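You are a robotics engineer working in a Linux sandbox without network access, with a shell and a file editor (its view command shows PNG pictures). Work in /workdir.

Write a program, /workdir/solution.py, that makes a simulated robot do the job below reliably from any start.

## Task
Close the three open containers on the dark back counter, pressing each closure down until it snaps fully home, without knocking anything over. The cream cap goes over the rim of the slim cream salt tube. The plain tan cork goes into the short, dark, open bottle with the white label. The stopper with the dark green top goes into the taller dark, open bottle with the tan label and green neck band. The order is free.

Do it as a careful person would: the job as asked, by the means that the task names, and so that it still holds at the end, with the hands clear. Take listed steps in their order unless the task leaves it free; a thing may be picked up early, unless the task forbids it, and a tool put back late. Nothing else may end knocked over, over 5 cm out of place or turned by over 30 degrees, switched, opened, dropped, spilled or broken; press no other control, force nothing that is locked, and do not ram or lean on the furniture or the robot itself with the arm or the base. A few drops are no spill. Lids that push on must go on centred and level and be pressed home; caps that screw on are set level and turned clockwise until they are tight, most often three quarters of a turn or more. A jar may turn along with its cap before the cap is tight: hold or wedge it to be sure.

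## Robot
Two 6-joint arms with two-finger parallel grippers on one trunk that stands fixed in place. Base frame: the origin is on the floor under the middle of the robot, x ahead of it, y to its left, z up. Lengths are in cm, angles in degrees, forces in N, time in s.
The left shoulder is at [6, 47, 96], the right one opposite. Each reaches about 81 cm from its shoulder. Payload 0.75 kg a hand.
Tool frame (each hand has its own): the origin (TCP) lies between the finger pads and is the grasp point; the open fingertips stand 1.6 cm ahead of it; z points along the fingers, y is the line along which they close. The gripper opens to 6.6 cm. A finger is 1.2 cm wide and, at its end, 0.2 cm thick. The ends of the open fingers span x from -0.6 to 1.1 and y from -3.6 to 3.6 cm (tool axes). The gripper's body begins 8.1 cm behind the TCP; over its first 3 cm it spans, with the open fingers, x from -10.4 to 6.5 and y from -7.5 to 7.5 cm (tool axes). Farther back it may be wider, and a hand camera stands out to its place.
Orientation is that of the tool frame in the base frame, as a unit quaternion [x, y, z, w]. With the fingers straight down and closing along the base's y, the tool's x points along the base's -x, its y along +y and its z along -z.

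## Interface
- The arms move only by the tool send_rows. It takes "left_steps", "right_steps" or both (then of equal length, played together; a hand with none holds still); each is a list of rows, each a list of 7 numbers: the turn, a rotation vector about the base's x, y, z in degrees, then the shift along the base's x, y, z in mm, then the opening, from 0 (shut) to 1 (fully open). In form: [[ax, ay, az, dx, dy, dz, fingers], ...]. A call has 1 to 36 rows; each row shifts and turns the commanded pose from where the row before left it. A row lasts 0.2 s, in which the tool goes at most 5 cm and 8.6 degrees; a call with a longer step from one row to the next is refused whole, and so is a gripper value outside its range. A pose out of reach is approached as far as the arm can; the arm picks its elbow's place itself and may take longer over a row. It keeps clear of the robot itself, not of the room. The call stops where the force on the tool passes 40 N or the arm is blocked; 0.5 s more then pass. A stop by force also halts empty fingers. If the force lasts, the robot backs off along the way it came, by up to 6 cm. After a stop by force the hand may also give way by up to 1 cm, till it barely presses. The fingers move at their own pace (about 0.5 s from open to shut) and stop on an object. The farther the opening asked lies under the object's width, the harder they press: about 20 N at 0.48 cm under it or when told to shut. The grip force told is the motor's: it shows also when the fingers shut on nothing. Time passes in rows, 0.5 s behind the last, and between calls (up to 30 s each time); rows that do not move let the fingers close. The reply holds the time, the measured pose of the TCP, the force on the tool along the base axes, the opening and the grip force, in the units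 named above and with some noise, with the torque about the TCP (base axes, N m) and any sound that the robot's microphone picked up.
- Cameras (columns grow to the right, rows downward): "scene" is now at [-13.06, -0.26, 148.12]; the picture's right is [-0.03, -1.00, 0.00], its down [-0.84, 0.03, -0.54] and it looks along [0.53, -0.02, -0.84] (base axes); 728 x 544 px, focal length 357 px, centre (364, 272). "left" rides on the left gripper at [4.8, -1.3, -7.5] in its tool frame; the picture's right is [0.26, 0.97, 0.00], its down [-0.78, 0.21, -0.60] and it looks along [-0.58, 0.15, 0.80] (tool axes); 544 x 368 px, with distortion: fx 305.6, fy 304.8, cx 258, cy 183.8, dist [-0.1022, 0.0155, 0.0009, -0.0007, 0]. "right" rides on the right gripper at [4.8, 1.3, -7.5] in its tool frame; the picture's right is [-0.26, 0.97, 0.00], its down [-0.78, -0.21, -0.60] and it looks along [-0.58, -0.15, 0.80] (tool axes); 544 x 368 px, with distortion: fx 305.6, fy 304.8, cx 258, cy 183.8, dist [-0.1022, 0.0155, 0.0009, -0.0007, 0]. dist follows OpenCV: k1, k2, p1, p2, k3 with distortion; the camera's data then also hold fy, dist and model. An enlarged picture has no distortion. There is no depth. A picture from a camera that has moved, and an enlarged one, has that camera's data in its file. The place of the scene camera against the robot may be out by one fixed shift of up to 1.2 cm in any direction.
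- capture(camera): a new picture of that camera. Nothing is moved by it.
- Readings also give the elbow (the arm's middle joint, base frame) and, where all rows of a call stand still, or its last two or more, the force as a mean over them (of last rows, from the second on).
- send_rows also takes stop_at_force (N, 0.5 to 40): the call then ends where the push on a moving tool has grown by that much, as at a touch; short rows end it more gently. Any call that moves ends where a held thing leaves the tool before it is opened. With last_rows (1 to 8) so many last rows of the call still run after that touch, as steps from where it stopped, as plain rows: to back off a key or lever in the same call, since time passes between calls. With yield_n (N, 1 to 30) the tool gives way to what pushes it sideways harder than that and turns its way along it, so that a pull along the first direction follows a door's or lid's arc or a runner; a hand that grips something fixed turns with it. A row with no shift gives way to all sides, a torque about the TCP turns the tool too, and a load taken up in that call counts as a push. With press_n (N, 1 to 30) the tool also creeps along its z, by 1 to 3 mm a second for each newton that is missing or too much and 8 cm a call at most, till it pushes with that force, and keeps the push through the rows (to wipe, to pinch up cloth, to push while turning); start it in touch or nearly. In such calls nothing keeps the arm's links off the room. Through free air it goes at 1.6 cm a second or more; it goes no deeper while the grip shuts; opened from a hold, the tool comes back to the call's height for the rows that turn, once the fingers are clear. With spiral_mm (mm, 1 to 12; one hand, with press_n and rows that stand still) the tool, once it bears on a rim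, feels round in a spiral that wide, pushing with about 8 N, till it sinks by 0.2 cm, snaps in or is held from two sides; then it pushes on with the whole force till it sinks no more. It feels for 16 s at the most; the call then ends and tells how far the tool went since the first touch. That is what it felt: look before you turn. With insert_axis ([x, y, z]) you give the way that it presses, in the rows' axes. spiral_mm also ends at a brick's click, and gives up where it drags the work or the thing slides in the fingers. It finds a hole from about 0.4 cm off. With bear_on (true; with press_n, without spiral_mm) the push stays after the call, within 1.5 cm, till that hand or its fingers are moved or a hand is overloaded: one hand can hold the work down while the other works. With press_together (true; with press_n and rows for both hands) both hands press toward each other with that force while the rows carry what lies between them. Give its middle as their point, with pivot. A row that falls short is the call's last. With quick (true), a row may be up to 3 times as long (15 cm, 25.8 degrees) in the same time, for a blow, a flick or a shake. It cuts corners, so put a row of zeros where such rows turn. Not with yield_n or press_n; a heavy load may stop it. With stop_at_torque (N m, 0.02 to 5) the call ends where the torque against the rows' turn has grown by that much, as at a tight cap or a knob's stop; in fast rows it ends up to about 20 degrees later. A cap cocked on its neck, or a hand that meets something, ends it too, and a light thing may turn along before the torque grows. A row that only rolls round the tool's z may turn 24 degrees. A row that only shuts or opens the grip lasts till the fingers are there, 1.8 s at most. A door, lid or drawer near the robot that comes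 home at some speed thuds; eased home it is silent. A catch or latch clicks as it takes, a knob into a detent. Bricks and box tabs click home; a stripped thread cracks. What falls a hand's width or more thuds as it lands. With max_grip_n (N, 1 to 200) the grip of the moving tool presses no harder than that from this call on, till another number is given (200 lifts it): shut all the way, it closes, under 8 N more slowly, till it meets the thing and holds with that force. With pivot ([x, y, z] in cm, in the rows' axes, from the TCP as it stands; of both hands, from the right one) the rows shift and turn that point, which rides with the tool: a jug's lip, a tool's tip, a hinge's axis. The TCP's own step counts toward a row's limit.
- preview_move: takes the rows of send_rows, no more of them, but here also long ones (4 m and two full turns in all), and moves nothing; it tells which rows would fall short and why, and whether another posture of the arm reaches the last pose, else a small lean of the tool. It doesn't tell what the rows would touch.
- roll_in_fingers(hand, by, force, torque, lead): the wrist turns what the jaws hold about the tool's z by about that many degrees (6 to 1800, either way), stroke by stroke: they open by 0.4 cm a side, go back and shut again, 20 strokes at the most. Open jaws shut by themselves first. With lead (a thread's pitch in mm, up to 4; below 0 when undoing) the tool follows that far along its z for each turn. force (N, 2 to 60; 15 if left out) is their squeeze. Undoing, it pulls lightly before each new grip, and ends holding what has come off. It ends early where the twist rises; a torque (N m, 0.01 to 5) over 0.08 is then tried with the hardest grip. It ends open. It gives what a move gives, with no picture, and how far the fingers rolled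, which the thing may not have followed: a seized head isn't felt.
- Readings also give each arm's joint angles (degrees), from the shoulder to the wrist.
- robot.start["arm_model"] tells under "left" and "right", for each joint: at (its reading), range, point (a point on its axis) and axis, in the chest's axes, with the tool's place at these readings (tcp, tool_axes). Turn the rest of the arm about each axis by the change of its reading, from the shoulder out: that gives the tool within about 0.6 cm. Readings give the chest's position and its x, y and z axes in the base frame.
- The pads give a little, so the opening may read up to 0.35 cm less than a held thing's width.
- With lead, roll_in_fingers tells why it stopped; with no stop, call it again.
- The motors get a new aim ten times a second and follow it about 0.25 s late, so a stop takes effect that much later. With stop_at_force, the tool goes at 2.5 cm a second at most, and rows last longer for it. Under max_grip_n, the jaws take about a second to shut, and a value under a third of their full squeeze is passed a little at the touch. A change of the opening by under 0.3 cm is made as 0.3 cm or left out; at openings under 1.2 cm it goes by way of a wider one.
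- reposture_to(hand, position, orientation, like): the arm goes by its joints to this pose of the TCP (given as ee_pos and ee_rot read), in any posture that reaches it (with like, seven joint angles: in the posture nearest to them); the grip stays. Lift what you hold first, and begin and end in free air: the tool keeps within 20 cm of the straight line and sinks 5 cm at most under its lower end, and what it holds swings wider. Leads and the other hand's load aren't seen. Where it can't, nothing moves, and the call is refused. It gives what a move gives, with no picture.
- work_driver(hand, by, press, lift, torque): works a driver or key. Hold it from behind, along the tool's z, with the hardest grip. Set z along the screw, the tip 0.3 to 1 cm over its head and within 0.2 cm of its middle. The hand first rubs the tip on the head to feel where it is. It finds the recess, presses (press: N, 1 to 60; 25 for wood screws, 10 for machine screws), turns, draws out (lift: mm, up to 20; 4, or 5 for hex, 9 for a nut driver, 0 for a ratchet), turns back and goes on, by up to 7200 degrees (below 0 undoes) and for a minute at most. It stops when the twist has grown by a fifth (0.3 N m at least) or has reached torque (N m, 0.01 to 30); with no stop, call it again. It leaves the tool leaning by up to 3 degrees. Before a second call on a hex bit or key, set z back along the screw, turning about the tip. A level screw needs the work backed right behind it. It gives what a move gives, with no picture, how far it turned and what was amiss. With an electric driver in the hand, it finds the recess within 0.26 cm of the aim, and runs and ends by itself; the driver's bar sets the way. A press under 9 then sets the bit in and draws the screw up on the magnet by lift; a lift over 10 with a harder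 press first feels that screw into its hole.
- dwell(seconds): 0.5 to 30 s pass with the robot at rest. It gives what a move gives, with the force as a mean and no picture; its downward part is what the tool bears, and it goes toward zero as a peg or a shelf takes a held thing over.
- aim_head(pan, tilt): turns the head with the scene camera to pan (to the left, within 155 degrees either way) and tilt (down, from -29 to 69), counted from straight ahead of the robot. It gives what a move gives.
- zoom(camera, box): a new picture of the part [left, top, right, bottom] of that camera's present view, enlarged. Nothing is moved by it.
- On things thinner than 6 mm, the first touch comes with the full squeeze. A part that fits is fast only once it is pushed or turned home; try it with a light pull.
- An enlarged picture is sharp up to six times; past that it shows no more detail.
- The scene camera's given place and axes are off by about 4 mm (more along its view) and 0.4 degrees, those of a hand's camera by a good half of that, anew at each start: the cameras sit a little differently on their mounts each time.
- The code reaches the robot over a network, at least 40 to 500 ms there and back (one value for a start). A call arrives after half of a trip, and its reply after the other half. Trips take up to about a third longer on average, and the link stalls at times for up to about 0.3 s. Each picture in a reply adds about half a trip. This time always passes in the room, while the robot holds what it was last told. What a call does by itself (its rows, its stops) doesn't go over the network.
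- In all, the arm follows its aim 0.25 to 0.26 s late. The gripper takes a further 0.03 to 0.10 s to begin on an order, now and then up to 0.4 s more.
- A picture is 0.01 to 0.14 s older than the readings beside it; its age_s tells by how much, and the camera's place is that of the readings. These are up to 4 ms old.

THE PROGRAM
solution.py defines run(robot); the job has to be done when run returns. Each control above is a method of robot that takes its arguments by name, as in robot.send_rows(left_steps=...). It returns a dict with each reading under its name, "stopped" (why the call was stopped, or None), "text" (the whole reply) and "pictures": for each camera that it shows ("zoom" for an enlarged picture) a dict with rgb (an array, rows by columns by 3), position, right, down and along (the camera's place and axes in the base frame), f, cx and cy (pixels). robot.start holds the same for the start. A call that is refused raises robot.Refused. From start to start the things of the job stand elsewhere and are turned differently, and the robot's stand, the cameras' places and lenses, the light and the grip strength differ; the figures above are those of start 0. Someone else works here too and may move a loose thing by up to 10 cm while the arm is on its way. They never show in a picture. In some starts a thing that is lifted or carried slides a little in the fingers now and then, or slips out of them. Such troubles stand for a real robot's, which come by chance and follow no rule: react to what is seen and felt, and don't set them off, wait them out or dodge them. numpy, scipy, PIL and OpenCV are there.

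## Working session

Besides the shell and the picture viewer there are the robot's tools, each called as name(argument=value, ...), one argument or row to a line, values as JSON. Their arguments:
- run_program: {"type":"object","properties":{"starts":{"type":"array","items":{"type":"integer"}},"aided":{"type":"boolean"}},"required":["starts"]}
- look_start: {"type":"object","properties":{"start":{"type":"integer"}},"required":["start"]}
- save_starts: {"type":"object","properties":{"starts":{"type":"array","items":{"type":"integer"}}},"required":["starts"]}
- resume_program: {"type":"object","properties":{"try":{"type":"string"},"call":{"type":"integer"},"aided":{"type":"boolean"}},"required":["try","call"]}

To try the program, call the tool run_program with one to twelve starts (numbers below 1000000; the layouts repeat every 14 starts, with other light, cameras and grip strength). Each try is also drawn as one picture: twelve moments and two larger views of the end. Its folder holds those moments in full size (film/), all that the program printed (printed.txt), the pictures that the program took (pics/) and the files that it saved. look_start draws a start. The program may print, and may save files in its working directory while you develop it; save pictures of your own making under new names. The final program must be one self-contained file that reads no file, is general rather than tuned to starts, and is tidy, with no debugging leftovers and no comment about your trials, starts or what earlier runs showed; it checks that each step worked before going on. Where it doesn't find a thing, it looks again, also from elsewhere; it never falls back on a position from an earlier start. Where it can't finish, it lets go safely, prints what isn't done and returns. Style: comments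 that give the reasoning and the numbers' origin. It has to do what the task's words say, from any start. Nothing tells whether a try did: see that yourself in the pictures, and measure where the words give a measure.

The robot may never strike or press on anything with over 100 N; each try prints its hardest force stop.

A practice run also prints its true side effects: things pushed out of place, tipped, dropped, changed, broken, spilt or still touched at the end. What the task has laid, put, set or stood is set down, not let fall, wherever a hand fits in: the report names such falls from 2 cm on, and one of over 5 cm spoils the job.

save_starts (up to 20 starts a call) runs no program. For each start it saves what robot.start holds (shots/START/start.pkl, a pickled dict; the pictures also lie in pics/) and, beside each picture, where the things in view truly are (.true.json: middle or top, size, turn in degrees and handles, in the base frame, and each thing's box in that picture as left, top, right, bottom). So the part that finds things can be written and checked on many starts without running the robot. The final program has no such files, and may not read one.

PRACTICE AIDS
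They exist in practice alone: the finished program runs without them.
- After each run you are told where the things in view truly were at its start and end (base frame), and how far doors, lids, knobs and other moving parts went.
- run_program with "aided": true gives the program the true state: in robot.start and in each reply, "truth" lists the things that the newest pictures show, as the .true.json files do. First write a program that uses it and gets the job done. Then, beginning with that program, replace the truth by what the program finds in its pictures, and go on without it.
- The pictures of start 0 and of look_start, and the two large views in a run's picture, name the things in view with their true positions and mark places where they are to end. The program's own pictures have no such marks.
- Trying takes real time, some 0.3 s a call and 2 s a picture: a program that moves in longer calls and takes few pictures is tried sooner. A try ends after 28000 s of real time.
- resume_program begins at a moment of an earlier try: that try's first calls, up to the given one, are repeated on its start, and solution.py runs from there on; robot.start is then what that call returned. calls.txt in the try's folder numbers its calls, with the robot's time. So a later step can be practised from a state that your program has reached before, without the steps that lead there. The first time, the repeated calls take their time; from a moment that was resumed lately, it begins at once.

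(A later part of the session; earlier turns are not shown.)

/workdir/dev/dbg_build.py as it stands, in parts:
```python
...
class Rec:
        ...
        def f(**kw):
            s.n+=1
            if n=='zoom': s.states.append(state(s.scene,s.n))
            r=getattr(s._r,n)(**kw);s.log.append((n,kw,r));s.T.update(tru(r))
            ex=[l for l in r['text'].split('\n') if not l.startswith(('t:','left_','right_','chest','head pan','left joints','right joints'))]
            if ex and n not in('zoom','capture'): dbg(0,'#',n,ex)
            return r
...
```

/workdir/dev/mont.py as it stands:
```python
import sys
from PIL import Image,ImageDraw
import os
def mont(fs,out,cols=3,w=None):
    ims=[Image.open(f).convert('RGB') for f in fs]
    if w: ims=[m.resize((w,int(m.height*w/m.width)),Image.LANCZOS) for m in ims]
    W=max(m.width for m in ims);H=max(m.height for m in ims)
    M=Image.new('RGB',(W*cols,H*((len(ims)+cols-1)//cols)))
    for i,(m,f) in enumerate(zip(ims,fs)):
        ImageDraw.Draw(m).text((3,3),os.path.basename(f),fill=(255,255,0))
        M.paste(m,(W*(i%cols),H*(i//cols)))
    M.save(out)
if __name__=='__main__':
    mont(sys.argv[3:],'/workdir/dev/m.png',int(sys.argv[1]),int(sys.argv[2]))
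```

run_program(
  starts=[3010,3011,3012,3013,3014,3015,3016],
)

```text
start 3010: the program ran to its end; ended at 395 s after 382 calls; force stops 0; side effects: none; picture: runs/035_start3010/film.png
truly, at the start (base frame, cm): salt tube middle [47.9, 2.4, 78.4], turned 42.0 degrees; gin bottle middle [46.2, 23.2, 82.1], turned 103.0 degrees; gin bottle middle [45.9, -21.1, 84.5], turned -171.0 degrees; syrup bottle cap middle [56.0, -24.0, 94.6], turned -98.0 degrees; gin bottle stopper middle [42.0, -10.0, 75.5], turned -90.0 degrees; gin bottle stopper middle [41.0, 6.0, 75.5], turned -90.0 degrees; tall ribbed glass middle [57.0, 17.6, 80.2], turned -46.0 degrees; salt tube cap middle [43.0, -2.0, 75.0], turned -90.0 degrees; syrup bottle middle [56.0, -24.0, 84.6], turned -98.0 degrees; ribbed glass middle [57.0, 26.0, 78.4], turned -57.0 degrees; ribbed glass middle [57.0, 34.0, 78.4], turned -68.0 degrees; tall ribbed glass middle [65.5, 24.8, 80.2], turned -13.0 degrees; ribbed glass middle [65.5, 16.4, 78.4], turned -2.0 degrees; wine cooler door middle [55.8, -50.1, 97.5], turned to 0.0 degrees (shut 0.0, open 88.0); tall ribbed glass middle [57.0, 42.5, 80.2], turned -79.0 degrees; ribbed glass middle [65.5, 8.1, 78.4], turned 9.0 degrees
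truly, at the end (base frame, cm): salt tube middle [47.5, 2.2, 78.4], turned 41.0 degrees; gin bottle middle [46.2, 23.2, 82.1], turned 103.0 degrees; gin bottle middle [45.9, -21.1, 84.5], turned -172.0 degrees; gin bottle stopper middle [45.9, -21.1, 95.0], turned -139.0 degrees; gin bottle stopper middle [46.2, 23.2, 90.1], turned -113.0 degrees; syrup bottle cap middle [56.0, -24.0, 94.6], turned -98.0 degrees; salt tube cap middle [47.5, 2.2, 82.1], turned -31.0 degrees; wine cooler door middle [55.8, -50.1, 97.5], turned to 0.0 degrees (shut 0.0, open 88.0); tall ribbed glass middle [57.0, 17.6, 80.2], turned -46.0 degrees; syrup bottle middle [56.0, -24.0, 84.6], turned -98.0 degrees; ribbed glass middle [57.0, 26.0, 78.4], turned -57.0 degrees; ribbed glass middle [57.0, 34.0, 78.4], turned -68.0 degrees; vermouth bottle cap middle [63.5, -40.6, 106.2], turned -97.0 degrees; tall ribbed glass middle [57.0, 42.5, 80.2], turned -79.0 degrees
truly, parts that move: wine cooler door turns from 0 (shut) to 88 (open) degrees: 0 at the start, 0 to 0 on the way, 0 at the end; middle drawer slides from 0 (shut) to 360 (open) mm: 0 at the start, 0 to 0 on the way, 0 at the end
All three closures have snapped home.

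start 3011: the program ran to its end; ended at 313 s after 319 calls; force stops 0; side effects: none; picture: runs/035_start3011/film.png
truly, at the start (base frame, cm): 
truly, at the end (base frame, cm): salt tube middle [41.6, 0.0, 78.4], turned -7.0 degrees; gin bottle middle [41.2, 19.0, 82.1], turned 10.0 degrees; gin bottle middle [40.3, -17.5, 84.5], turned 103.0 degrees; gin bottle stopper middle [40.3, -17.5, 95.0], turned -91.0 degrees; gin bottle stopper middle [41.2, 19.0, 90.1], turned -43.0 degrees; syrup bottle cap middle [51.0, -19.0, 94.6], turned -98.0 degrees; wine cooler door middle [50.8, -45.1, 97.5], turned to 0.0 degrees (shut 0.0, open 88.0); vermouth bottle cap middle [58.5, -35.6, 106.2], turned -97.0 degrees; tall ribbed glass middle [52.0, 22.6, 80.2], turned -46.0 degrees; syrup bottle middle [51.0, -19.0, 84.6], turned -98.0 degrees; salt tube cap middle [41.6, 0.0, 82.1], turned -149.0 degrees; ribbed glass middle [52.0, 31.0, 78.4], turned -57.0 degrees; vermouth bottle middle [58.5, -35.6, 92.7], turned -97.0 degrees; ribbed glass middle [52.0, 39.0, 78.4], turned -68.0 degrees; tall ribbed glass middle [52.0, 47.5, 80.2], turned -79.0 degrees
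truly, parts that move: wine cooler door turns from 0 (shut) to 88 (open) degrees: 0 at the start, 0 to 0 on the way, 0 at the end; middle drawer slides from 0 (shut) to 360 (open) mm: 0 at the start, 0 to 0 on the way, 0 at the end
All three closures have snapped home.

start 3012: the program ran to its end; ended at 312 s after 273 calls; force stops 0; side effects: none; picture: runs/035_start3012/film.png
truly, at the start (base frame, cm): 
truly, at the end (base frame, cm): salt tube middle [38.6, 9.7, 78.4], turned -38.0 degrees; gin bottle middle [33.4, 28.0, 82.1], turned 57.0 degrees; gin bottle middle [41.6, -2.8, 84.5], turned 65.0 degrees; gin bottle stopper middle [33.4, 28.0, 90.1], turned -89.0 degrees; syrup bottle cap middle [46.0, -14.0, 94.6], turned -98.0 degrees; wine cooler door middle [45.8, -40.1, 97.5], turned to 0.0 degrees (shut 0.0, open 88.0); vermouth bottle cap middle [53.5, -30.6, 106.2], turned -97.0 degrees; gin bottle stopper middle [41.6, -2.8, 95.0], turned -151.0 degrees; salt tube cap middle [38.6, 9.7, 82.1], turned 126.0 degrees; tall ribbed glass middle [47.0, 27.6, 80.2], turned -46.0 degrees; vermouth bottle middle [53.5, -30.6, 92.7], turned -97.0 degrees; syrup bottle middle [46.0, -14.0, 84.6], turned -98.0 degrees; ribbed glass middle [47.0, 36.0, 78.4], turned -57.0 degrees; white aperitif bottle cap middle [54.0, -45.8, 106.7], turned -106.0 degrees; ball scoop middle [58.4, -36.4, 122.3], turned -145.0 degrees; ribbed glass middle [47.0, 44.0, 78.4], turned -68.0 degrees
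truly, parts that move: wine cooler door turns from 0 (shut) to 88 (open) degrees: 0 at the start, 0 to 0 on the way, 0 at the end; middle drawer slides from 0 (shut) to 360 (open) mm: 0 at the start, 0 to 0 on the way, 0 at the end
All three closures have snapped home.

start 3013: the program ran to its end; ended at 338 s after 347 calls; force stops 0; side effects: none; picture: runs/035_start3013/film.png
truly, at the start (base frame, cm): salt tube middle [43.1, -2.8, 78.4], turned -124.0 degrees; gin bottle middle [32.1, 15.5, 82.1], turned 134.0 degrees; gin bottle middle [40.6, -27.5, 84.5], turned 83.0 degrees; syrup bottle cap middle [51.0, -24.0, 94.6], turned -98.0 degrees; syrup bottle middle [51.0, -24.0, 84.6], turned -98.0 degrees; gin bottle stopper middle [37.0, -10.0, 75.5], turned -90.0 degrees; wine cooler door middle [50.8, -50.1, 97.5], turned to 0.0 degrees (shut 0.0, open 88.0); vermouth bottle middle [58.5, -40.6, 92.7], turned -97.0 degrees; gin bottle stopper middle [36.0, 6.0, 75.5], turned -90.0 degrees; salt tube cap middle [38.0, -2.0, 75.0], turned -90.0 degrees; tall ribbed glass middle [52.0, 17.6, 80.2], turned -46.0 degrees; amaro bottle cap middle [75.0, -18.4, 102.9], turned -108.0 degrees; ball scoop middle [63.4, -46.4, 122.3], turned -145.0 degrees; white aperitif bottle cap middle [59.0, -55.8, 106.7], turned -106.0 degrees; snack dish middle [65.0, -8.7, 79.6], turned -90.0 degrees; snack dish middle [65.0, -8.7, 78.8], turned -90.0 degrees
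truly, at the end (base frame, cm): salt tube middle [43.0, -3.0, 78.4], turned -124.0 degrees; gin bottle middle [32.1, 15.5, 82.1], turned 135.0 degrees; gin bottle middle [40.6, -27.5, 84.5], turned 84.0 degrees; gin bottle stopper middle [40.6, -27.5, 95.0], turned -150.0 degrees; gin bottle stopper middle [32.1, 15.5, 90.1], turned 104.0 degrees; syrup bottle cap middle [51.0, -24.0, 94.6], turned -98.0 degrees; wine cooler door middle [50.8, -50.1, 97.5], turned to 0.0 degrees (shut 0.0, open 88.0); vermouth bottle cap middle [58.5, -40.6, 106.2], turned -97.0 degrees; syrup bottle middle [51.0, -24.0, 84.6], turned -98.0 degrees; salt tube cap middle [43.0, -3.0, 82.1], turned 5.0 degrees; tall ribbed glass middle [52.0, 17.6, 80.2], turned -46.0 degrees; ribbed glass middle [52.0, 26.0, 78.4], turned -57.0 degrees; ribbed glass middle [52.0, 34.0, 78.4], turned -68.0 degrees; tall ribbed glass middle [52.0, 42.5, 80.2], turned -79.0 degrees; vermouth bottle middle [58.5, -40.6, 92.7], turned -97.0 degrees; tall ribbed glass middle [60.5, 24.8, 80.2], turned -13.0 degrees
truly, parts that move: wine cooler door turns from 0 (shut) to 88 (open) degrees: 0 at the start, 0 to 0 on the way, 0 at the end; middle drawer slides from 0 (shut) to 360 (open) mm: 0 at the start, 0 to 0 on the way, 0 at the end
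All three closures have snapped home.

start 3014: the program ran to its end; ended at 376 s after 322 calls; force stops 0; side effects: none; picture: runs/035_start3014/film.png
truly, at the start (base frame, cm): 
truly, at the end (base frame, cm): salt tube middle [42.9, 1.6, 78.4], turned 102.0 degrees; gin bottle middle [33.5, 20.4, 82.1], turned 139.0 degrees; gin bottle middle [43.1, -8.6, 84.5], turned -175.0 degrees; gin bottle stopper middle [33.5, 20.4, 90.1], turned 161.0 degrees; gin bottle stopper middle [43.1, -8.6, 95.0], turned -138.0 degrees; syrup bottle cap middle [51.0, -19.0, 94.6], turned -98.0 degrees; wine cooler door middle [50.8, -45.1, 97.5], turned to 0.0 degrees (shut 0.0, open 88.0); vermouth bottle cap middle [58.5, -35.6, 106.2], turned -97.0 degrees; tall ribbed glass middle [52.0, 22.6, 80.2], turned -46.0 degrees; salt tube cap middle [42.9, 1.6, 82.1], turned -162.0 degrees; syrup bottle middle [51.0, -19.0, 84.6], turned -98.0 degrees; ribbed glass middle [52.0, 31.0, 78.4], turned -57.0 degrees; ribbed glass middle [52.0, 39.0, 78.4], turned -68.0 degrees; vermouth bottle middle [58.5, -35.6, 92.7], turned -97.0 degrees; tall ribbed glass middle [52.0, 47.5, 80.2], turned -79.0 degrees; white aperitif bottle cap middle [59.0, -50.8, 106.7], turned -106.0 degrees
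truly, parts that move: wine cooler door turns from 0 (shut) to 88 (open) degrees: 0 at the start, 0 to 0 on the way, 0 at the end; middle drawer slides from 0 (shut) to 360 (open) mm: 0 at the start, 0 to 0 on the way, 0 at the end
All three closures have snapped home.

start 3015: the program ran to its end; ended at 300 s after 318 calls; force stops 0; side effects: none; picture: runs/035_start3015/film.png
truly, at the start (base frame, cm): salt tube middle [42.9, 3.4, 78.4], turned 144.0 degrees; gin bottle middle [36.1, 27.7, 82.1], turned 44.0 degrees; gin bottle middle [40.7, -13.6, 84.5], turned 154.0 degrees; syrup bottle cap middle [51.0, -14.0, 94.6], turned -98.0 degrees; tall ribbed glass middle [52.0, 27.6, 80.2], turned -46.0 degrees; gin bottle stopper middle [36.0, 16.0, 75.5], turned -90.0 degrees; gin bottle stopper middle [37.0, 0.0, 75.5], turned -90.0 degrees; salt tube cap middle [38.0, 8.0, 75.0], turned -90.0 degrees; ribbed glass middle [52.0, 36.0, 78.4], turned -57.0 degrees; syrup bottle middle [51.0, -14.0, 84.6], turned -98.0 degrees; ribbed glass middle [60.5, 18.1, 78.4], turned 9.0 degrees; ribbed glass middle [60.5, 26.4, 78.4], turned -2.0 degrees; tall ribbed glass middle [60.5, 34.8, 80.2], turned -13.0 degrees; ribbed glass middle [52.0, 44.0, 78.4], turned -68.0 degrees; vermouth bottle cap middle [58.5, -30.6, 106.2], turned -97.0 degrees; tall ribbed glass middle [69.0, 17.4, 80.2], turned 64.0 degrees
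truly, at the end (base frame, cm): salt tube middle [42.6, 3.6, 78.4], turned 144.0 degrees; gin bottle middle [36.0, 27.7, 82.1], turned 44.0 degrees; gin bottle middle [40.7, -13.6, 84.5], turned 154.0 degrees; gin bottle stopper middle [36.0, 27.7, 90.1], turned 147.0 degrees; gin bottle stopper middle [40.7, -13.6, 95.0], turned -124.0 degrees; wine cooler door middle [50.8, -40.1, 97.5], turned to 0.0 degrees (shut 0.0, open 88.0); syrup bottle cap middle [51.0, -14.0, 94.6], turned -98.0 degrees; vermouth bottle cap middle [58.5, -30.6, 106.2], turned -97.0 degrees; tall ribbed glass middle [52.0, 27.6, 80.2], turned -46.0 degrees; salt tube cap middle [42.6, 3.6, 82.1], turned -127.0 degrees; syrup bottle middle [51.0, -14.0, 84.6], turned -98.0 degrees; ribbed glass middle [52.0, 36.0, 78.4], turned -57.0 degrees; vermouth bottle middle [58.5, -30.6, 92.7], turned -97.0 degrees; white aperitif bottle cap middle [59.0, -45.8, 106.7], turned -106.0 degrees; ribbed glass middle [52.0, 44.0, 78.4], turned -68.0 degrees; ball scoop middle [63.4, -36.4, 122.3], turned -145.0 degrees
truly, parts that move: wine cooler door turns from 0 (shut) to 88 (open) degrees: 0 at the start, 0 to 0 on the way, 0 at the end; middle drawer slides from 0 (shut) to 360 (open) mm: 0 at the start, 0 to 0 on the way, 0 at the end
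Setback: the cork would not go on
All three closures have snapped home.

start 3016: the program ran to its end; ended at 404 s after 319 calls; force stops 0; side effects: none; picture: runs/035_start3016/film.png
truly, at the start (base frame, cm): salt tube middle [33.1, -0.8, 78.4], turned -92.0 degrees; gin bottle middle [31.5, 17.8, 82.1], turned 142.0 degrees; gin bottle middle [32.3, -20.5, 84.5], turned 167.0 degrees; syrup bottle cap middle [51.0, -24.0, 94.6], turned -98.0 degrees; gin bottle stopper middle [37.0, -10.0, 75.5], turned -90.0 degrees; gin bottle stopper middle [36.0, 6.0, 75.5], turned -90.0 degrees; tall ribbed glass middle [52.0, 17.6, 80.2], turned -46.0 degrees; salt tube cap middle [38.0, -2.0, 75.0], turned -90.0 degrees; syrup bottle middle [51.0, -24.0, 84.6], turned -98.0 degrees; ribbed glass middle [52.0, 26.0, 78.4], turned -57.0 degrees; ribbed glass middle [52.0, 34.0, 78.4], turned -68.0 degrees; ribbed glass middle [60.5, 16.4, 78.4], turned -2.0 degrees; tall ribbed glass middle [60.5, 24.8, 80.2], turned -13.0 degrees; ribbed glass middle [60.5, 8.1, 78.4], turned 9.0 degrees; snack dish middle [65.0, -8.7, 79.6], turned -90.0 degrees; vermouth bottle middle [58.5, -40.6, 92.7], turned -97.0 degrees
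truly, at the end (base frame, cm): salt tube middle [33.1, -0.9, 78.4], turned -93.0 degrees; gin bottle middle [31.5, 17.8, 82.1], turned 142.0 degrees; gin bottle middle [32.3, -20.5, 84.5], turned 167.0 degrees; gin bottle stopper middle [32.3, -20.5, 95.0], turned -151.0 degrees; gin bottle stopper middle [31.5, 17.8, 90.1], turned -114.0 degrees; syrup bottle cap middle [51.0, -24.0, 94.6], turned -98.0 degrees; salt tube cap middle [33.1, -0.9, 82.1], turned -92.0 degrees; syrup bottle middle [51.0, -24.0, 84.6], turned -98.0 degrees; wine cooler door middle [50.8, -50.1, 97.5], turned to 0.0 degrees (shut 0.0, open 88.0); vermouth bottle cap middle [58.5, -40.6, 106.2], turned -97.0 degrees; tall ribbed glass middle [52.0, 17.6, 80.2], turned -46.0 degrees; ribbed glass middle [52.0, 26.0, 78.4], turned -57.0 degrees; ribbed glass middle [52.0, 34.0, 78.4], turned -68.0 degrees; tall ribbed glass middle [52.0, 42.5, 80.2], turned -79.0 degrees; vermouth bottle middle [58.5, -40.6, 92.7], turned -97.0 degrees; tall ribbed glass middle [60.5, 24.8, 80.2], turned -13.0 degrees
truly, parts that move: wine cooler door turns from 0 (shut) to 88 (open) degrees: 0 at the start, 0 to 0 on the way, 0 at the end; middle drawer slides from 0 (shut) to 360 (open) mm: 0 at the start, 0 to 0 on the way, 0 at the end
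All three closures have snapped home.
```

```bash
cd /workdir/dev; sync; ls ../runs/035_start3015/pics | tail -8; cat zp.py
```

```text
351_zoom.json
351_zoom.png
352_zoom.json
352_zoom.png
353_zoom.json
353_zoom.png
354_zoom.json
354_zoom.png
# zp.py run n1 n2 ... [run n...] -> montage of raw zoom pictures of these calls
import sys,pickle,cv2,numpy as np
from mont import mont
fs=[]
for a in sys.argv[3:]:
    if 'start' in a: run=a;st,log=pickle.load(open(f'/workdir/runs/{a}/log.pkl','rb'));continue
    n=int(a);p=log[n-1][2]['pictures'];p=p.get('zoom') or list(p.values())[0]
    f=f'/tmp/{run}_{n}_{log[n-1][1].get("camera")}.png';cv2.imwrite(f,(255*(p['rgb'][:,:,::-1]/255.)**.7).astype('uint8'));fs.append(f)
mont(fs,'/workdir/dev/m.png',int(sys.argv[1]),int(sys.argv[2]))
```

View /workdir/runs/035_start3015/film.png

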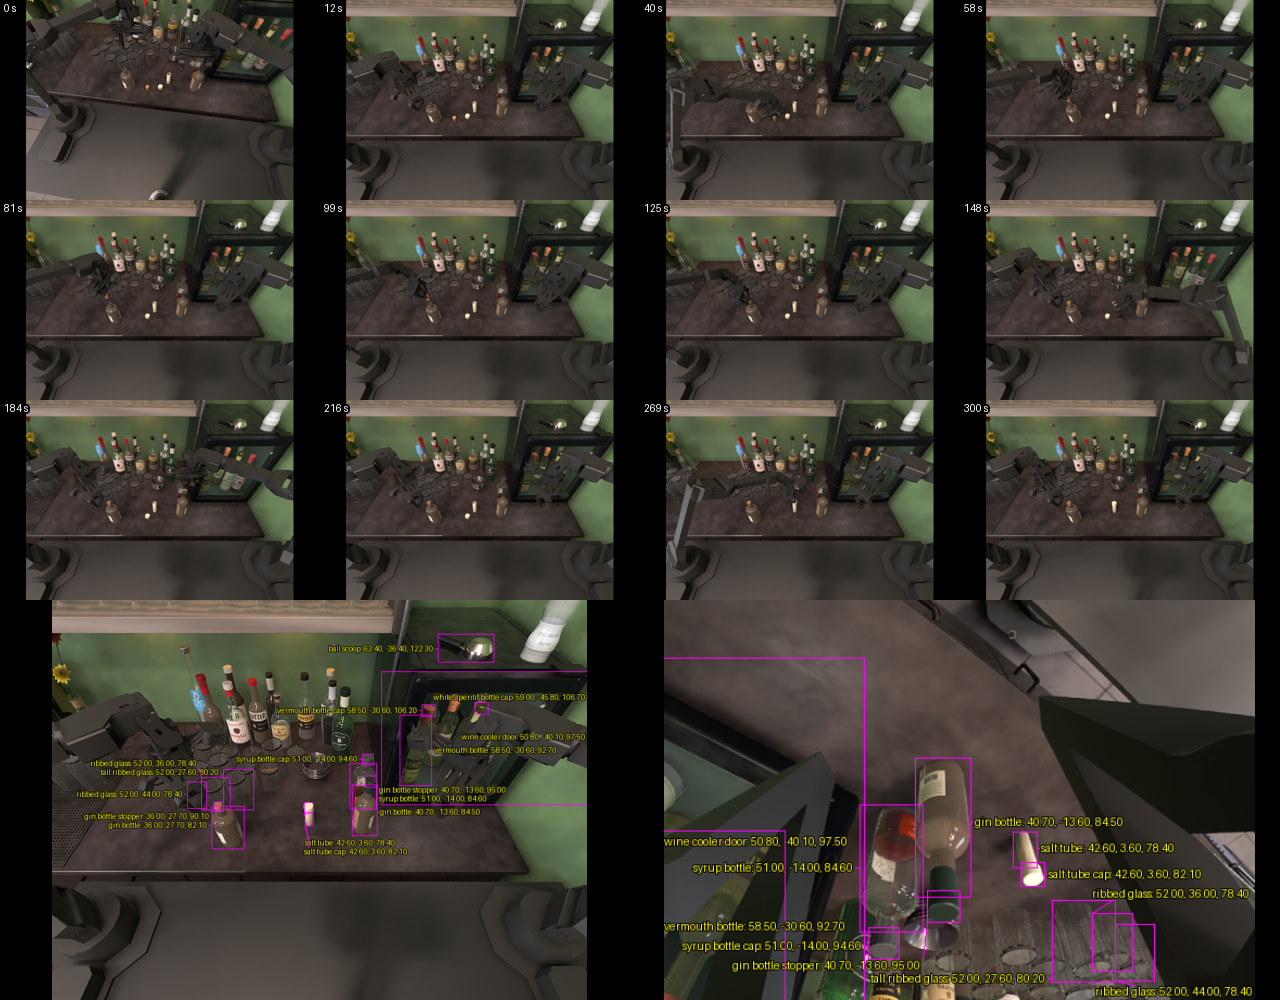

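```bash
cd /workdir/dev && cat > endz.py <<'E'
import sys,glob,cv2,numpy as np
cols=[]
for d in sorted(glob.glob(f'/workdir/runs/{sys.argv[1]}_start*')):
    fs=sorted(glob.glob(d+'/pics/*_zoom.png'),key=lambda f:int(f.split('/')[-1].split('_')[0]))[-3:]
    ims=[cv2.resize((255*(cv2.imread(f)/255.)**.7).astype('uint8'),(220,220),interpolation=cv2.INTER_AREA) for f in fs]
    c=np.vstack(ims);cv2.putText(c,d.split('start')[-1],(4,16),0,.55,(0,255,255),1);cols.append(c)
cv2.imwrite(f'/workdir/dev/ends_{sys.argv[1]}.png',np.hstack(cols))
E
python3 endz.py 035
```

```text
(no output)
```

View /workdir/dev/ends_035.png

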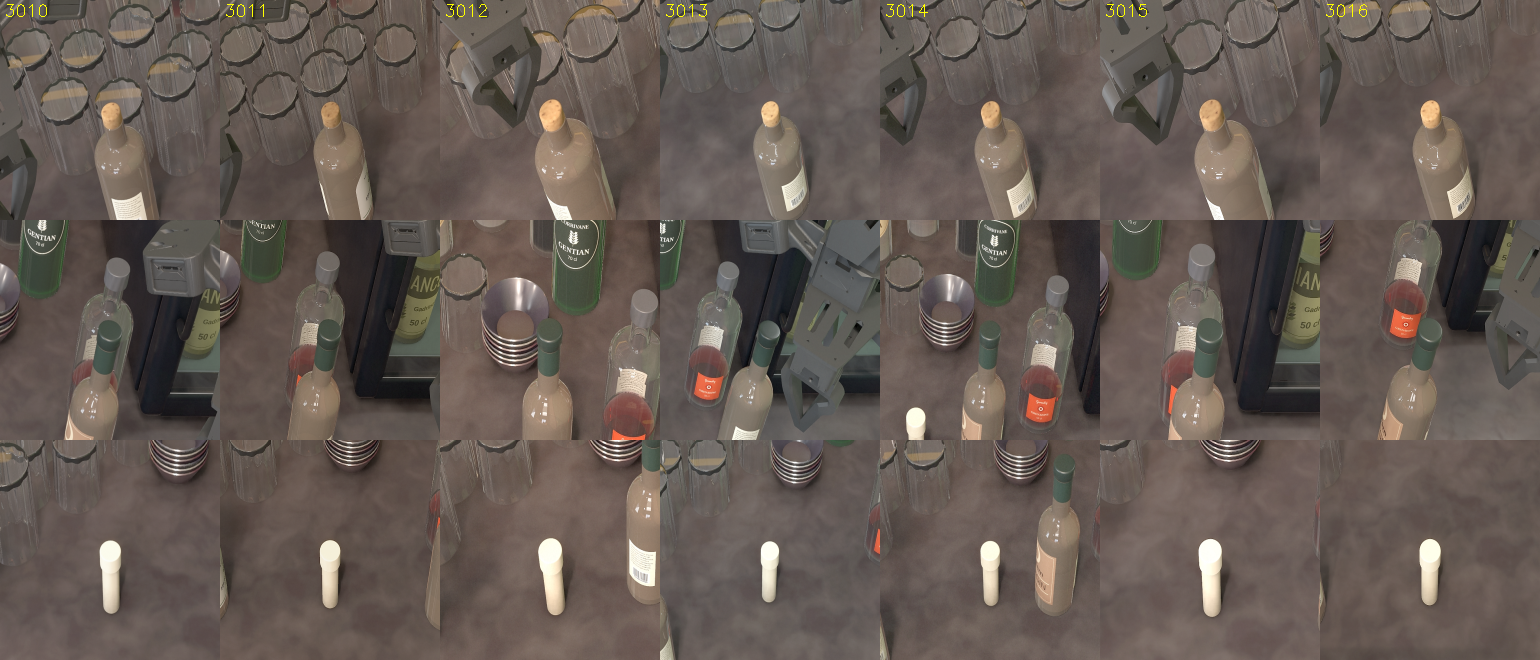

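run_program(
  starts=[3017,3018,3019,3020,3021,3022,3023],
)

```text
start 3017: the program ran to its end; ended at 342 s after 312 calls; force stops 0; side effects: none; picture: runs/036_start3017/film.png
truly, at the start (base frame, cm): salt tube middle [32.2, -1.2, 78.4], turned 178.0 degrees; gin bottle middle [32.5, 15.2, 82.1], turned -33.0 degrees; gin bottle middle [37.1, -23.8, 84.5], turned 47.0 degrees; syrup bottle cap middle [51.0, -24.0, 94.6], turned -98.0 degrees; gin bottle stopper middle [36.0, 6.0, 75.5], turned -90.0 degrees; salt tube cap middle [38.0, -2.0, 75.0], turned -90.0 degrees; vermouth bottle cap middle [58.5, -40.6, 106.2], turned -97.0 degrees; gin bottle stopper middle [37.0, -10.0, 75.5], turned -90.0 degrees; tall ribbed glass middle [52.0, 17.6, 80.2], turned -46.0 degrees; syrup bottle middle [51.0, -24.0, 84.6], turned -98.0 degrees; wine cooler door middle [50.8, -50.1, 97.5], turned to 0.0 degrees (shut 0.0, open 88.0); ribbed glass middle [52.0, 26.0, 78.4], turned -57.0 degrees; ribbed glass middle [60.5, 8.1, 78.4], turned 9.0 degrees; ribbed glass middle [60.5, 16.4, 78.4], turned -2.0 degrees; vermouth bottle middle [58.5, -40.6, 92.7], turned -97.0 degrees; ball scoop middle [63.4, -46.4, 122.3], turned -145.0 degrees
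truly, at the end (base frame, cm): salt tube middle [31.9, -1.4, 78.4], turned 177.0 degrees; gin bottle middle [32.5, 15.3, 82.1], turned -33.0 degrees; gin bottle middle [37.1, -23.8, 84.5], turned 47.0 degrees; gin bottle stopper middle [37.1, -23.8, 95.0], turned -77.0 degrees; gin bottle stopper middle [32.5, 15.3, 90.1], turned -41.0 degrees; syrup bottle cap middle [51.0, -24.0, 94.6], turned -98.0 degrees; salt tube cap middle [31.9, -1.4, 82.1], turned -91.0 degrees; wine cooler door middle [50.8, -50.1, 97.5], turned to 0.0 degrees (shut 0.0, open 88.0); syrup bottle middle [51.0, -24.0, 84.6], turned -98.0 degrees; vermouth bottle cap middle [58.5, -40.6, 106.2], turned -97.0 degrees; tall ribbed glass middle [52.0, 17.6, 80.2], turned -46.0 degrees; ribbed glass middle [52.0, 26.0, 78.4], turned -57.0 degrees; ribbed glass middle [52.0, 34.0, 78.4], turned -68.0 degrees; tall ribbed glass middle [52.0, 42.5, 80.2], turned -79.0 degrees; vermouth bottle middle [58.5, -40.6, 92.7], turned -97.0 degrees; tall ribbed glass middle [60.5, 24.8, 80.2], turned -13.0 degrees
truly, parts that move: wine cooler door turns from 0 (shut) to 88 (open) degrees: 0 at the start, 0 to 0 on the way, 0 at the end; middle drawer slides from 0 (shut) to 360 (open) mm: 0 at the start, 0 to 0 on the way, 0 at the end
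All three closures have snapped home.

start 3018: the program ran to its end; ended at 490 s after 340 calls; force stops 0; side effects: none; picture: runs/036_start3018/film.png
truly, at the start (base frame, cm): salt tube middle [31.8, 3.2, 78.4], turned -20.0 degrees; gin bottle middle [32.8, 22.3, 82.1], turned -174.0 degrees; gin bottle middle [40.1, -11.7, 84.5], turned 108.0 degrees; syrup bottle cap middle [51.0, -14.0, 94.6], turned -98.0 degrees; gin bottle stopper middle [36.0, 16.0, 75.5], turned -90.0 degrees; salt tube cap middle [38.0, 8.0, 75.0], turned -90.0 degrees; gin bottle stopper middle [37.0, 0.0, 75.5], turned -90.0 degrees; tall ribbed glass middle [52.0, 27.6, 80.2], turned -46.0 degrees; syrup bottle middle [51.0, -14.0, 84.6], turned -98.0 degrees; ribbed glass middle [52.0, 36.0, 78.4], turned -57.0 degrees; ribbed glass middle [60.5, 18.1, 78.4], turned 9.0 degrees; wine cooler door middle [50.8, -40.1, 97.5], turned to 0.0 degrees (shut 0.0, open 88.0); ribbed glass middle [60.5, 26.4, 78.4], turned -2.0 degrees; vermouth bottle middle [58.5, -30.6, 92.7], turned -97.0 degrees; tall ribbed glass middle [60.5, 34.8, 80.2], turned -13.0 degrees; ribbed glass middle [52.0, 44.0, 78.4], turned -68.0 degrees
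truly, at the end (base frame, cm): salt tube middle [31.7, 3.4, 78.4], turned -20.0 degrees; gin bottle middle [32.8, 22.3, 82.1], turned -173.0 degrees; gin bottle middle [40.1, -11.7, 84.5], turned 108.0 degrees; gin bottle stopper middle [32.8, 22.3, 90.1], turned 123.0 degrees; gin bottle stopper middle [40.1, -11.7, 95.0], turned -90.0 degrees; wine cooler door middle [50.8, -40.1, 97.5], turned to 0.0 degrees (shut 0.0, open 88.0); syrup bottle cap middle [51.0, -14.0, 94.6], turned -98.0 degrees; salt tube cap middle [31.7, 3.4, 82.1], turned -112.0 degrees; vermouth bottle cap middle [58.5, -30.6, 106.2], turned -97.0 degrees; tall ribbed glass middle [52.0, 27.6, 80.2], turned -46.0 degrees; syrup bottle middle [51.0, -14.0, 84.6], turned -98.0 degrees; ribbed glass middle [52.0, 36.0, 78.4], turned -57.0 degrees; vermouth bottle middle [58.5, -30.6, 92.7], turned -97.0 degrees; white aperitif bottle cap middle [59.0, -45.8, 106.7], turned -106.0 degrees; ribbed glass middle [52.0, 44.0, 78.4], turned -68.0 degrees; ball scoop middle [63.4, -36.4, 122.3], turned -145.0 degrees
truly, parts that move: wine cooler door turns from 0 (shut) to 88 (open) degrees: 0 at the start, 0 to 0 on the way, 0 at the end; middle drawer slides from 0 (shut) to 360 (open) mm: 0 at the start, 0 to 0 on the way, 0 at the end
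All three closures have snapped home.

start 3019: the program ran to its end; ended at 311 s after 300 calls; force stops 0; side effects: none; picture: runs/036_start3019/film.png
truly, at the start (base frame, cm): salt tube middle [37.6, -1.4, 78.4], turned -97.0 degrees; gin bottle middle [42.7, 21.7, 82.1], turned -38.0 degrees; gin bottle middle [45.7, -25.2, 84.5], turned -91.0 degrees; syrup bottle cap middle [56.0, -24.0, 94.6], turned -98.0 degrees; gin bottle stopper middle [42.0, -10.0, 75.5], turned -90.0 degrees; syrup bottle middle [56.0, -24.0, 84.6], turned -98.0 degrees; wine cooler door middle [55.8, -50.1, 97.5], turned to 0.0 degrees (shut 0.0, open 88.0); salt tube cap middle [43.0, -2.0, 75.0], turned -90.0 degrees; vermouth bottle middle [63.5, -40.6, 92.7], turned -97.0 degrees; gin bottle stopper middle [41.0, 6.0, 75.5], turned -90.0 degrees; tall ribbed glass middle [57.0, 17.6, 80.2], turned -46.0 degrees; ball scoop middle [68.4, -46.4, 122.3], turned -145.0 degrees; amaro bottle cap middle [80.0, -18.4, 102.9], turned -108.0 degrees; snack dish middle [70.0, -8.6, 79.6], turned -90.0 degrees; white aperitif bottle cap middle [64.0, -55.8, 106.7], turned -106.0 degrees
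truly, at the end (base frame, cm): salt tube middle [37.2, -1.7, 78.4], turned -98.0 degrees; gin bottle middle [42.7, 21.7, 82.1], turned -38.0 degrees; gin bottle middle [45.7, -25.2, 84.5], turned -91.0 degrees; gin bottle stopper middle [45.7, -25.2, 95.0], turned -164.0 degrees; gin bottle stopper middle [42.7, 21.7, 90.1], turned -87.0 degrees; syrup bottle cap middle [56.0, -24.0, 94.6], turned -98.0 degrees; salt tube cap middle [37.2, -1.7, 82.1], turned -78.0 degrees; wine cooler door middle [55.8, -50.1, 97.5], turned to 0.0 degrees (shut 0.0, open 88.0); syrup bottle middle [56.0, -24.0, 84.6], turned -98.0 degrees; tall ribbed glass middle [57.0, 17.6, 80.2], turned -46.0 degrees; vermouth bottle cap middle [63.5, -40.6, 106.2], turned -97.0 degrees; ribbed glass middle [57.0, 26.0, 78.4], turned -57.0 degrees; ribbed glass middle [57.0, 34.0, 78.4], turned -68.0 degrees; tall ribbed glass middle [57.0, 42.5, 80.2], turned -79.0 degrees
truly, parts that move: wine cooler door turns from 0 (shut) to 88 (open) degrees: 0 at the start, 0 to 0 on the way, 0 at the end; middle drawer slides from 0 (shut) to 360 (open) mm: 0 at the start, 0 to 0 on the way, 0 at the end
All three closures have snapped home.

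start 3020: the program ran to its end; ended at 428 s after 316 calls; force stops 0; side effects: none; picture: runs/036_start3020/film.png
truly, at the start (base frame, cm): salt tube middle [41.3, -15.1, 78.4], turned 152.0 degrees; gin bottle middle [31.7, 16.3, 82.1], turned 58.0 degrees; gin bottle middle [26.8, -18.4, 84.5], turned -20.0 degrees; syrup bottle cap middle [46.0, -24.0, 94.6], turned -98.0 degrees; syrup bottle middle [46.0, -24.0, 84.6], turned -98.0 degrees; vermouth bottle cap middle [53.5, -40.6, 106.2], turned -97.0 degrees; gin bottle stopper middle [31.0, 6.0, 75.5], turned -90.0 degrees; gin bottle stopper middle [32.0, -10.0, 75.5], turned -90.0 degrees; tall ribbed glass middle [47.0, 17.6, 80.2], turned -46.0 degrees; salt tube cap middle [33.0, -2.0, 75.0], turned -90.0 degrees; wine cooler door middle [45.8, -50.1, 97.5], turned to 0.0 degrees (shut 0.0, open 88.0); vermouth bottle middle [53.5, -40.6, 92.7], turned -97.0 degrees; amaro bottle cap middle [70.0, -18.4, 102.9], turned -108.0 degrees; ribbed glass middle [47.0, 26.0, 78.4], turned -57.0 degrees; ribbed glass middle [55.5, 8.1, 78.4], turned 9.0 degrees; ribbed glass middle [55.5, 16.4, 78.4], turned -2.0 degrees
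truly, at the end (base frame, cm): salt tube middle [41.1, -15.4, 78.4], turned 152.0 degrees; gin bottle middle [31.6, 16.2, 82.1], turned 58.0 degrees; gin bottle middle [26.8, -18.4, 84.5], turned -20.0 degrees; gin bottle stopper middle [26.8, -18.4, 95.0], turned 56.0 degrees; gin bottle stopper middle [31.6, 16.2, 90.1], turned 165.0 degrees; syrup bottle cap middle [46.0, -24.0, 94.6], turned -98.0 degrees; salt tube cap middle [41.1, -15.4, 82.1], turned -127.0 degrees; vermouth bottle cap middle [53.5, -40.6, 106.2], turned -97.0 degrees; wine cooler door middle [45.8, -50.1, 97.5], turned to 0.0 degrees (shut 0.0, open 88.0); syrup bottle middle [46.0, -24.0, 84.6], turned -98.0 degrees; tall ribbed glass middle [47.0, 17.6, 80.2], turned -46.0 degrees; ribbed glass middle [47.0, 26.0, 78.4], turned -57.0 degrees; ribbed glass middle [47.0, 34.0, 78.4], turned -68.0 degrees; tall ribbed glass middle [47.0, 42.5, 80.2], turned -79.0 degrees; vermouth bottle middle [53.5, -40.6, 92.7], turned -97.0 degrees; tall ribbed glass middle [55.5, 24.8, 80.2], turned -13.0 degrees
truly, parts that move: wine cooler door turns from 0 (shut) to 88 (open) degrees: 0 at the start, 0 to 0 on the way, 0 at the end
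All three closures have snapped home.

start 3021: the program ran to its end; ended at 394 s after 346 calls; force stops 0; side effects: none; picture: runs/036_start3021/film.png
truly, at the start (base frame, cm): salt tube middle [46.7, 5.3, 78.4], turned 84.0 degrees; gin bottle middle [30.9, 18.8, 82.1], turned 38.0 degrees; gin bottle middle [33.9, -11.1, 84.5], turned -177.0 degrees; syrup bottle cap middle [51.0, -19.0, 94.6], turned -98.0 degrees; gin bottle stopper middle [37.0, -5.0, 75.5], turned -90.0 degrees; gin bottle stopper middle [36.0, 11.0, 75.5], turned -90.0 degrees; syrup bottle middle [51.0, -19.0, 84.6], turned -98.0 degrees; tall ribbed glass middle [52.0, 22.6, 80.2], turned -46.0 degrees; salt tube cap middle [38.0, 3.0, 75.0], turned -90.0 degrees; ribbed glass middle [52.0, 31.0, 78.4], turned -57.0 degrees; wine cooler door middle [50.8, -45.1, 97.5], turned to 0.0 degrees (shut 0.0, open 88.0); vermouth bottle middle [58.5, -35.6, 92.7], turned -97.0 degrees; ribbed glass middle [60.5, 13.1, 78.4], turned 9.0 degrees; ribbed glass middle [60.5, 21.4, 78.4], turned -2.0 degrees; ribbed glass middle [52.0, 39.0, 78.4], turned -68.0 degrees; tall ribbed glass middle [60.5, 29.8, 80.2], turned -13.0 degrees
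truly, at the end (base frame, cm): salt tube middle [46.6, 5.5, 78.4], turned 83.0 degrees; gin bottle middle [30.9, 18.8, 82.1], turned 38.0 degrees; gin bottle middle [33.9, -11.1, 84.5], turned -176.0 degrees; gin bottle stopper middle [30.9, 18.8, 90.1], turned 140.0 degrees; gin bottle stopper middle [33.9, -11.1, 95.0], turned -67.0 degrees; syrup bottle cap middle [51.0, -19.0, 94.6], turned -98.0 degrees; wine cooler door middle [50.8, -45.1, 97.5], turned to 0.0 degrees (shut 0.0, open 88.0); vermouth bottle cap middle [58.5, -35.6, 106.2], turned -97.0 degrees; tall ribbed glass middle [52.0, 22.6, 80.2], turned -46.0 degrees; salt tube cap middle [46.6, 5.5, 82.1], turned -125.0 degrees; syrup bottle middle [51.0, -19.0, 84.6], turned -98.0 degrees; ribbed glass middle [52.0, 31.0, 78.4], turned -57.0 degrees; ribbed glass middle [52.0, 39.0, 78.4], turned -68.0 degrees; vermouth bottle middle [58.5, -35.6, 92.7], turned -97.0 degrees; tall ribbed glass middle [52.0, 47.5, 80.2], turned -79.0 degrees; tall ribbed glass middle [60.5, 29.8, 80.2], turned -13.0 degrees
truly, parts that move: wine cooler door turns from 0 (shut) to 88 (open) degrees: 0 at the start, 0 to 0 on the way, 0 at the end; middle drawer slides from 0 (shut) to 360 (open) mm: 0 at the start, 0 to 0 on the way, 0 at the end
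All three closures have snapped home.

start 3022: the program ran to its end; ended at 417 s after 362 calls; force stops 0; side effects: none; picture: runs/036_start3022/film.png
truly, at the start (base frame, cm): salt tube middle [37.1, -9.4, 78.4], turned -144.0 degrees; gin bottle middle [30.3, 13.5, 82.1], turned -169.0 degrees; gin bottle middle [33.5, -17.1, 84.5], turned 23.0 degrees; syrup bottle cap middle [46.0, -24.0, 94.6], turned -98.0 degrees; vermouth bottle cap middle [53.5, -40.6, 106.2], turned -97.0 degrees; syrup bottle middle [46.0, -24.0, 84.6], turned -98.0 degrees; gin bottle stopper middle [31.0, 6.0, 75.5], turned -90.0 degrees; tall ribbed glass middle [47.0, 17.6, 80.2], turned -46.0 degrees; gin bottle stopper middle [32.0, -10.0, 75.5], turned -90.0 degrees; wine cooler door middle [45.8, -50.1, 97.5], turned to 0.0 degrees (shut 0.0, open 88.0); vermouth bottle middle [53.5, -40.6, 92.7], turned -97.0 degrees; salt tube cap middle [33.0, -2.0, 75.0], turned -90.0 degrees; amaro bottle cap middle [70.0, -18.4, 102.9], turned -108.0 degrees; ribbed glass middle [47.0, 26.0, 78.4], turned -57.0 degrees; snack dish middle [60.0, -8.7, 79.6], turned -90.0 degrees; ball scoop middle [58.4, -46.4, 122.3], turned -145.0 degrees
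truly, at the end (base frame, cm): salt tube middle [36.9, -9.5, 78.4], turned -144.0 degrees; gin bottle middle [30.3, 13.4, 82.1], turned -169.0 degrees; gin bottle middle [33.5, -17.1, 84.5], turned 23.0 degrees; gin bottle stopper middle [33.5, -17.1, 95.0], turned -7.0 degrees; gin bottle stopper middle [30.3, 13.4, 90.1], turned 152.0 degrees; syrup bottle cap middle [46.0, -24.0, 94.6], turned -98.0 degrees; salt tube cap middle [36.9, -9.5, 82.1], turned 100.0 degrees; vermouth bottle cap middle [53.5, -40.6, 106.2], turned -97.0 degrees; wine cooler door middle [45.8, -50.1, 97.5], turned to 0.0 degrees (shut 0.0, open 88.0); syrup bottle middle [46.0, -24.0, 84.6], turned -98.0 degrees; tall ribbed glass middle [47.0, 17.6, 80.2], turned -46.0 degrees; ribbed glass middle [47.0, 26.0, 78.4], turned -57.0 degrees; ribbed glass middle [47.0, 34.0, 78.4], turned -68.0 degrees; tall ribbed glass middle [47.0, 42.5, 80.2], turned -79.0 degrees; vermouth bottle middle [53.5, -40.6, 92.7], turned -97.0 degrees; tall ribbed glass middle [55.5, 24.8, 80.2], turned -13.0 degrees
truly, parts that move: wine cooler door turns from 0 (shut) to 88 (open) degrees: 0 at the start, 0 to 0 on the way, 0 at the end
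All three closures have snapped home.

start 3023: the program ran to its end; ended at 278 s after 269 calls; force stops 0; side effects: none; picture: runs/036_start3023/film.png
truly, at the start (base frame, cm): salt tube middle [35.3, 13.7, 78.4], turned 7.0 degrees; gin bottle middle [35.1, 28.7, 82.1], turned 100.0 degrees; gin bottle middle [38.5, -2.1, 84.5], turned -94.0 degrees; syrup bottle cap middle [46.0, -14.0, 94.6], turned -98.0 degrees; gin bottle stopper middle [32.0, 0.0, 75.5], turned -90.0 degrees; salt tube cap middle [33.0, 8.0, 75.0], turned -90.0 degrees; syrup bottle middle [46.0, -14.0, 84.6], turned -98.0 degrees; gin bottle stopper middle [31.0, 16.0, 75.5], turned -90.0 degrees; tall ribbed glass middle [47.0, 27.6, 80.2], turned -46.0 degrees; ribbed glass middle [47.0, 36.0, 78.4], turned -57.0 degrees; cocktail glass middle [62.2, 35.9, 135.0], turned -90.0 degrees; ribbed glass middle [47.0, 44.0, 78.4], turned -68.0 degrees; vermouth bottle cap middle [53.5, -30.6, 106.2], turned -97.0 degrees; tall ribbed glass middle [55.5, 34.8, 80.2], turned -13.0 degrees; cocktail glass middle [62.3, 44.5, 135.0], turned -90.0 degrees; wine glass middle [61.7, 23.3, 138.8], turned -90.0 degrees
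truly, at the end (base frame, cm): salt tube middle [35.1, 13.7, 78.4], turned 7.0 degrees; gin bottle middle [35.0, 28.7, 82.1], turned 99.0 degrees; gin bottle middle [38.5, -2.1, 84.5], turned -94.0 degrees; gin bottle stopper middle [35.0, 28.7, 90.1], turned -139.0 degrees; syrup bottle cap middle [46.0, -14.0, 94.6], turned -98.0 degrees; wine cooler door middle [45.8, -40.1, 97.5], turned to 0.0 degrees (shut 0.0, open 88.0); salt tube cap middle [35.1, 13.7, 82.1], turned -172.0 degrees; gin bottle stopper middle [38.5, -2.1, 95.0], turned -174.0 degrees; vermouth bottle cap middle [53.5, -30.6, 106.2], turned -97.0 degrees; tall ribbed glass middle [47.0, 27.6, 80.2], turned -46.0 degrees; vermouth bottle middle [53.5, -30.6, 92.7], turned -97.0 degrees; syrup bottle middle [46.0, -14.0, 84.6], turned -98.0 degrees; ribbed glass middle [47.0, 36.0, 78.4], turned -57.0 degrees; white aperitif bottle cap middle [54.0, -45.8, 106.7], turned -106.0 degrees; ribbed glass middle [47.0, 44.0, 78.4], turned -68.0 degrees; ball scoop middle [58.4, -36.4, 122.3], turned -145.0 degrees
truly, parts that move: wine cooler door turns from 0 (shut) to 88 (open) degrees: 0 at the start, 0 to 0 on the way, 0 at the end; middle drawer slides from 0 (shut) to 360 (open) mm: 0 at the start, 0 to 0 on the way, 0 at the end
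All three closures have snapped home.
```

```bash
cd /workdir/dev; python3 endz.py 036; md5sum final_b.py ../solution.py; sync; ls ../runs/036_start3018; head -20 ../runs/036_start3018/calls.txt; grep -il "slip\|slid\|thud\|left the" ../runs/03[56]_*/*.txt
```

```text
34ea8dce7788db57065506e85fb8c8bf  final_b.py
34ea8dce7788db57065506e85fb8c8bf  ../solution.py
calls.txt
film
film.png
pics
printed.txt
solution.py
1 1.3 s aim_head
2 1.8 s capture
3 5.0 s send_rows
4 8.0 s send_rows
5 8.6 s zoom
6 9.3 s zoom
7 10.0 s zoom
8 11.6 s zoom
9 13.1 s zoom
10 15.4 s zoom
11 16.9 s zoom
12 18.3 s zoom
13 19.9 s zoom
14 22.8 s zoom
15 28.0 s send_rows
16 28.5 s zoom
17 29.2 s zoom
18 32.4 s send_rows
19 32.9 s zoom
20 33.6 s zoom
```

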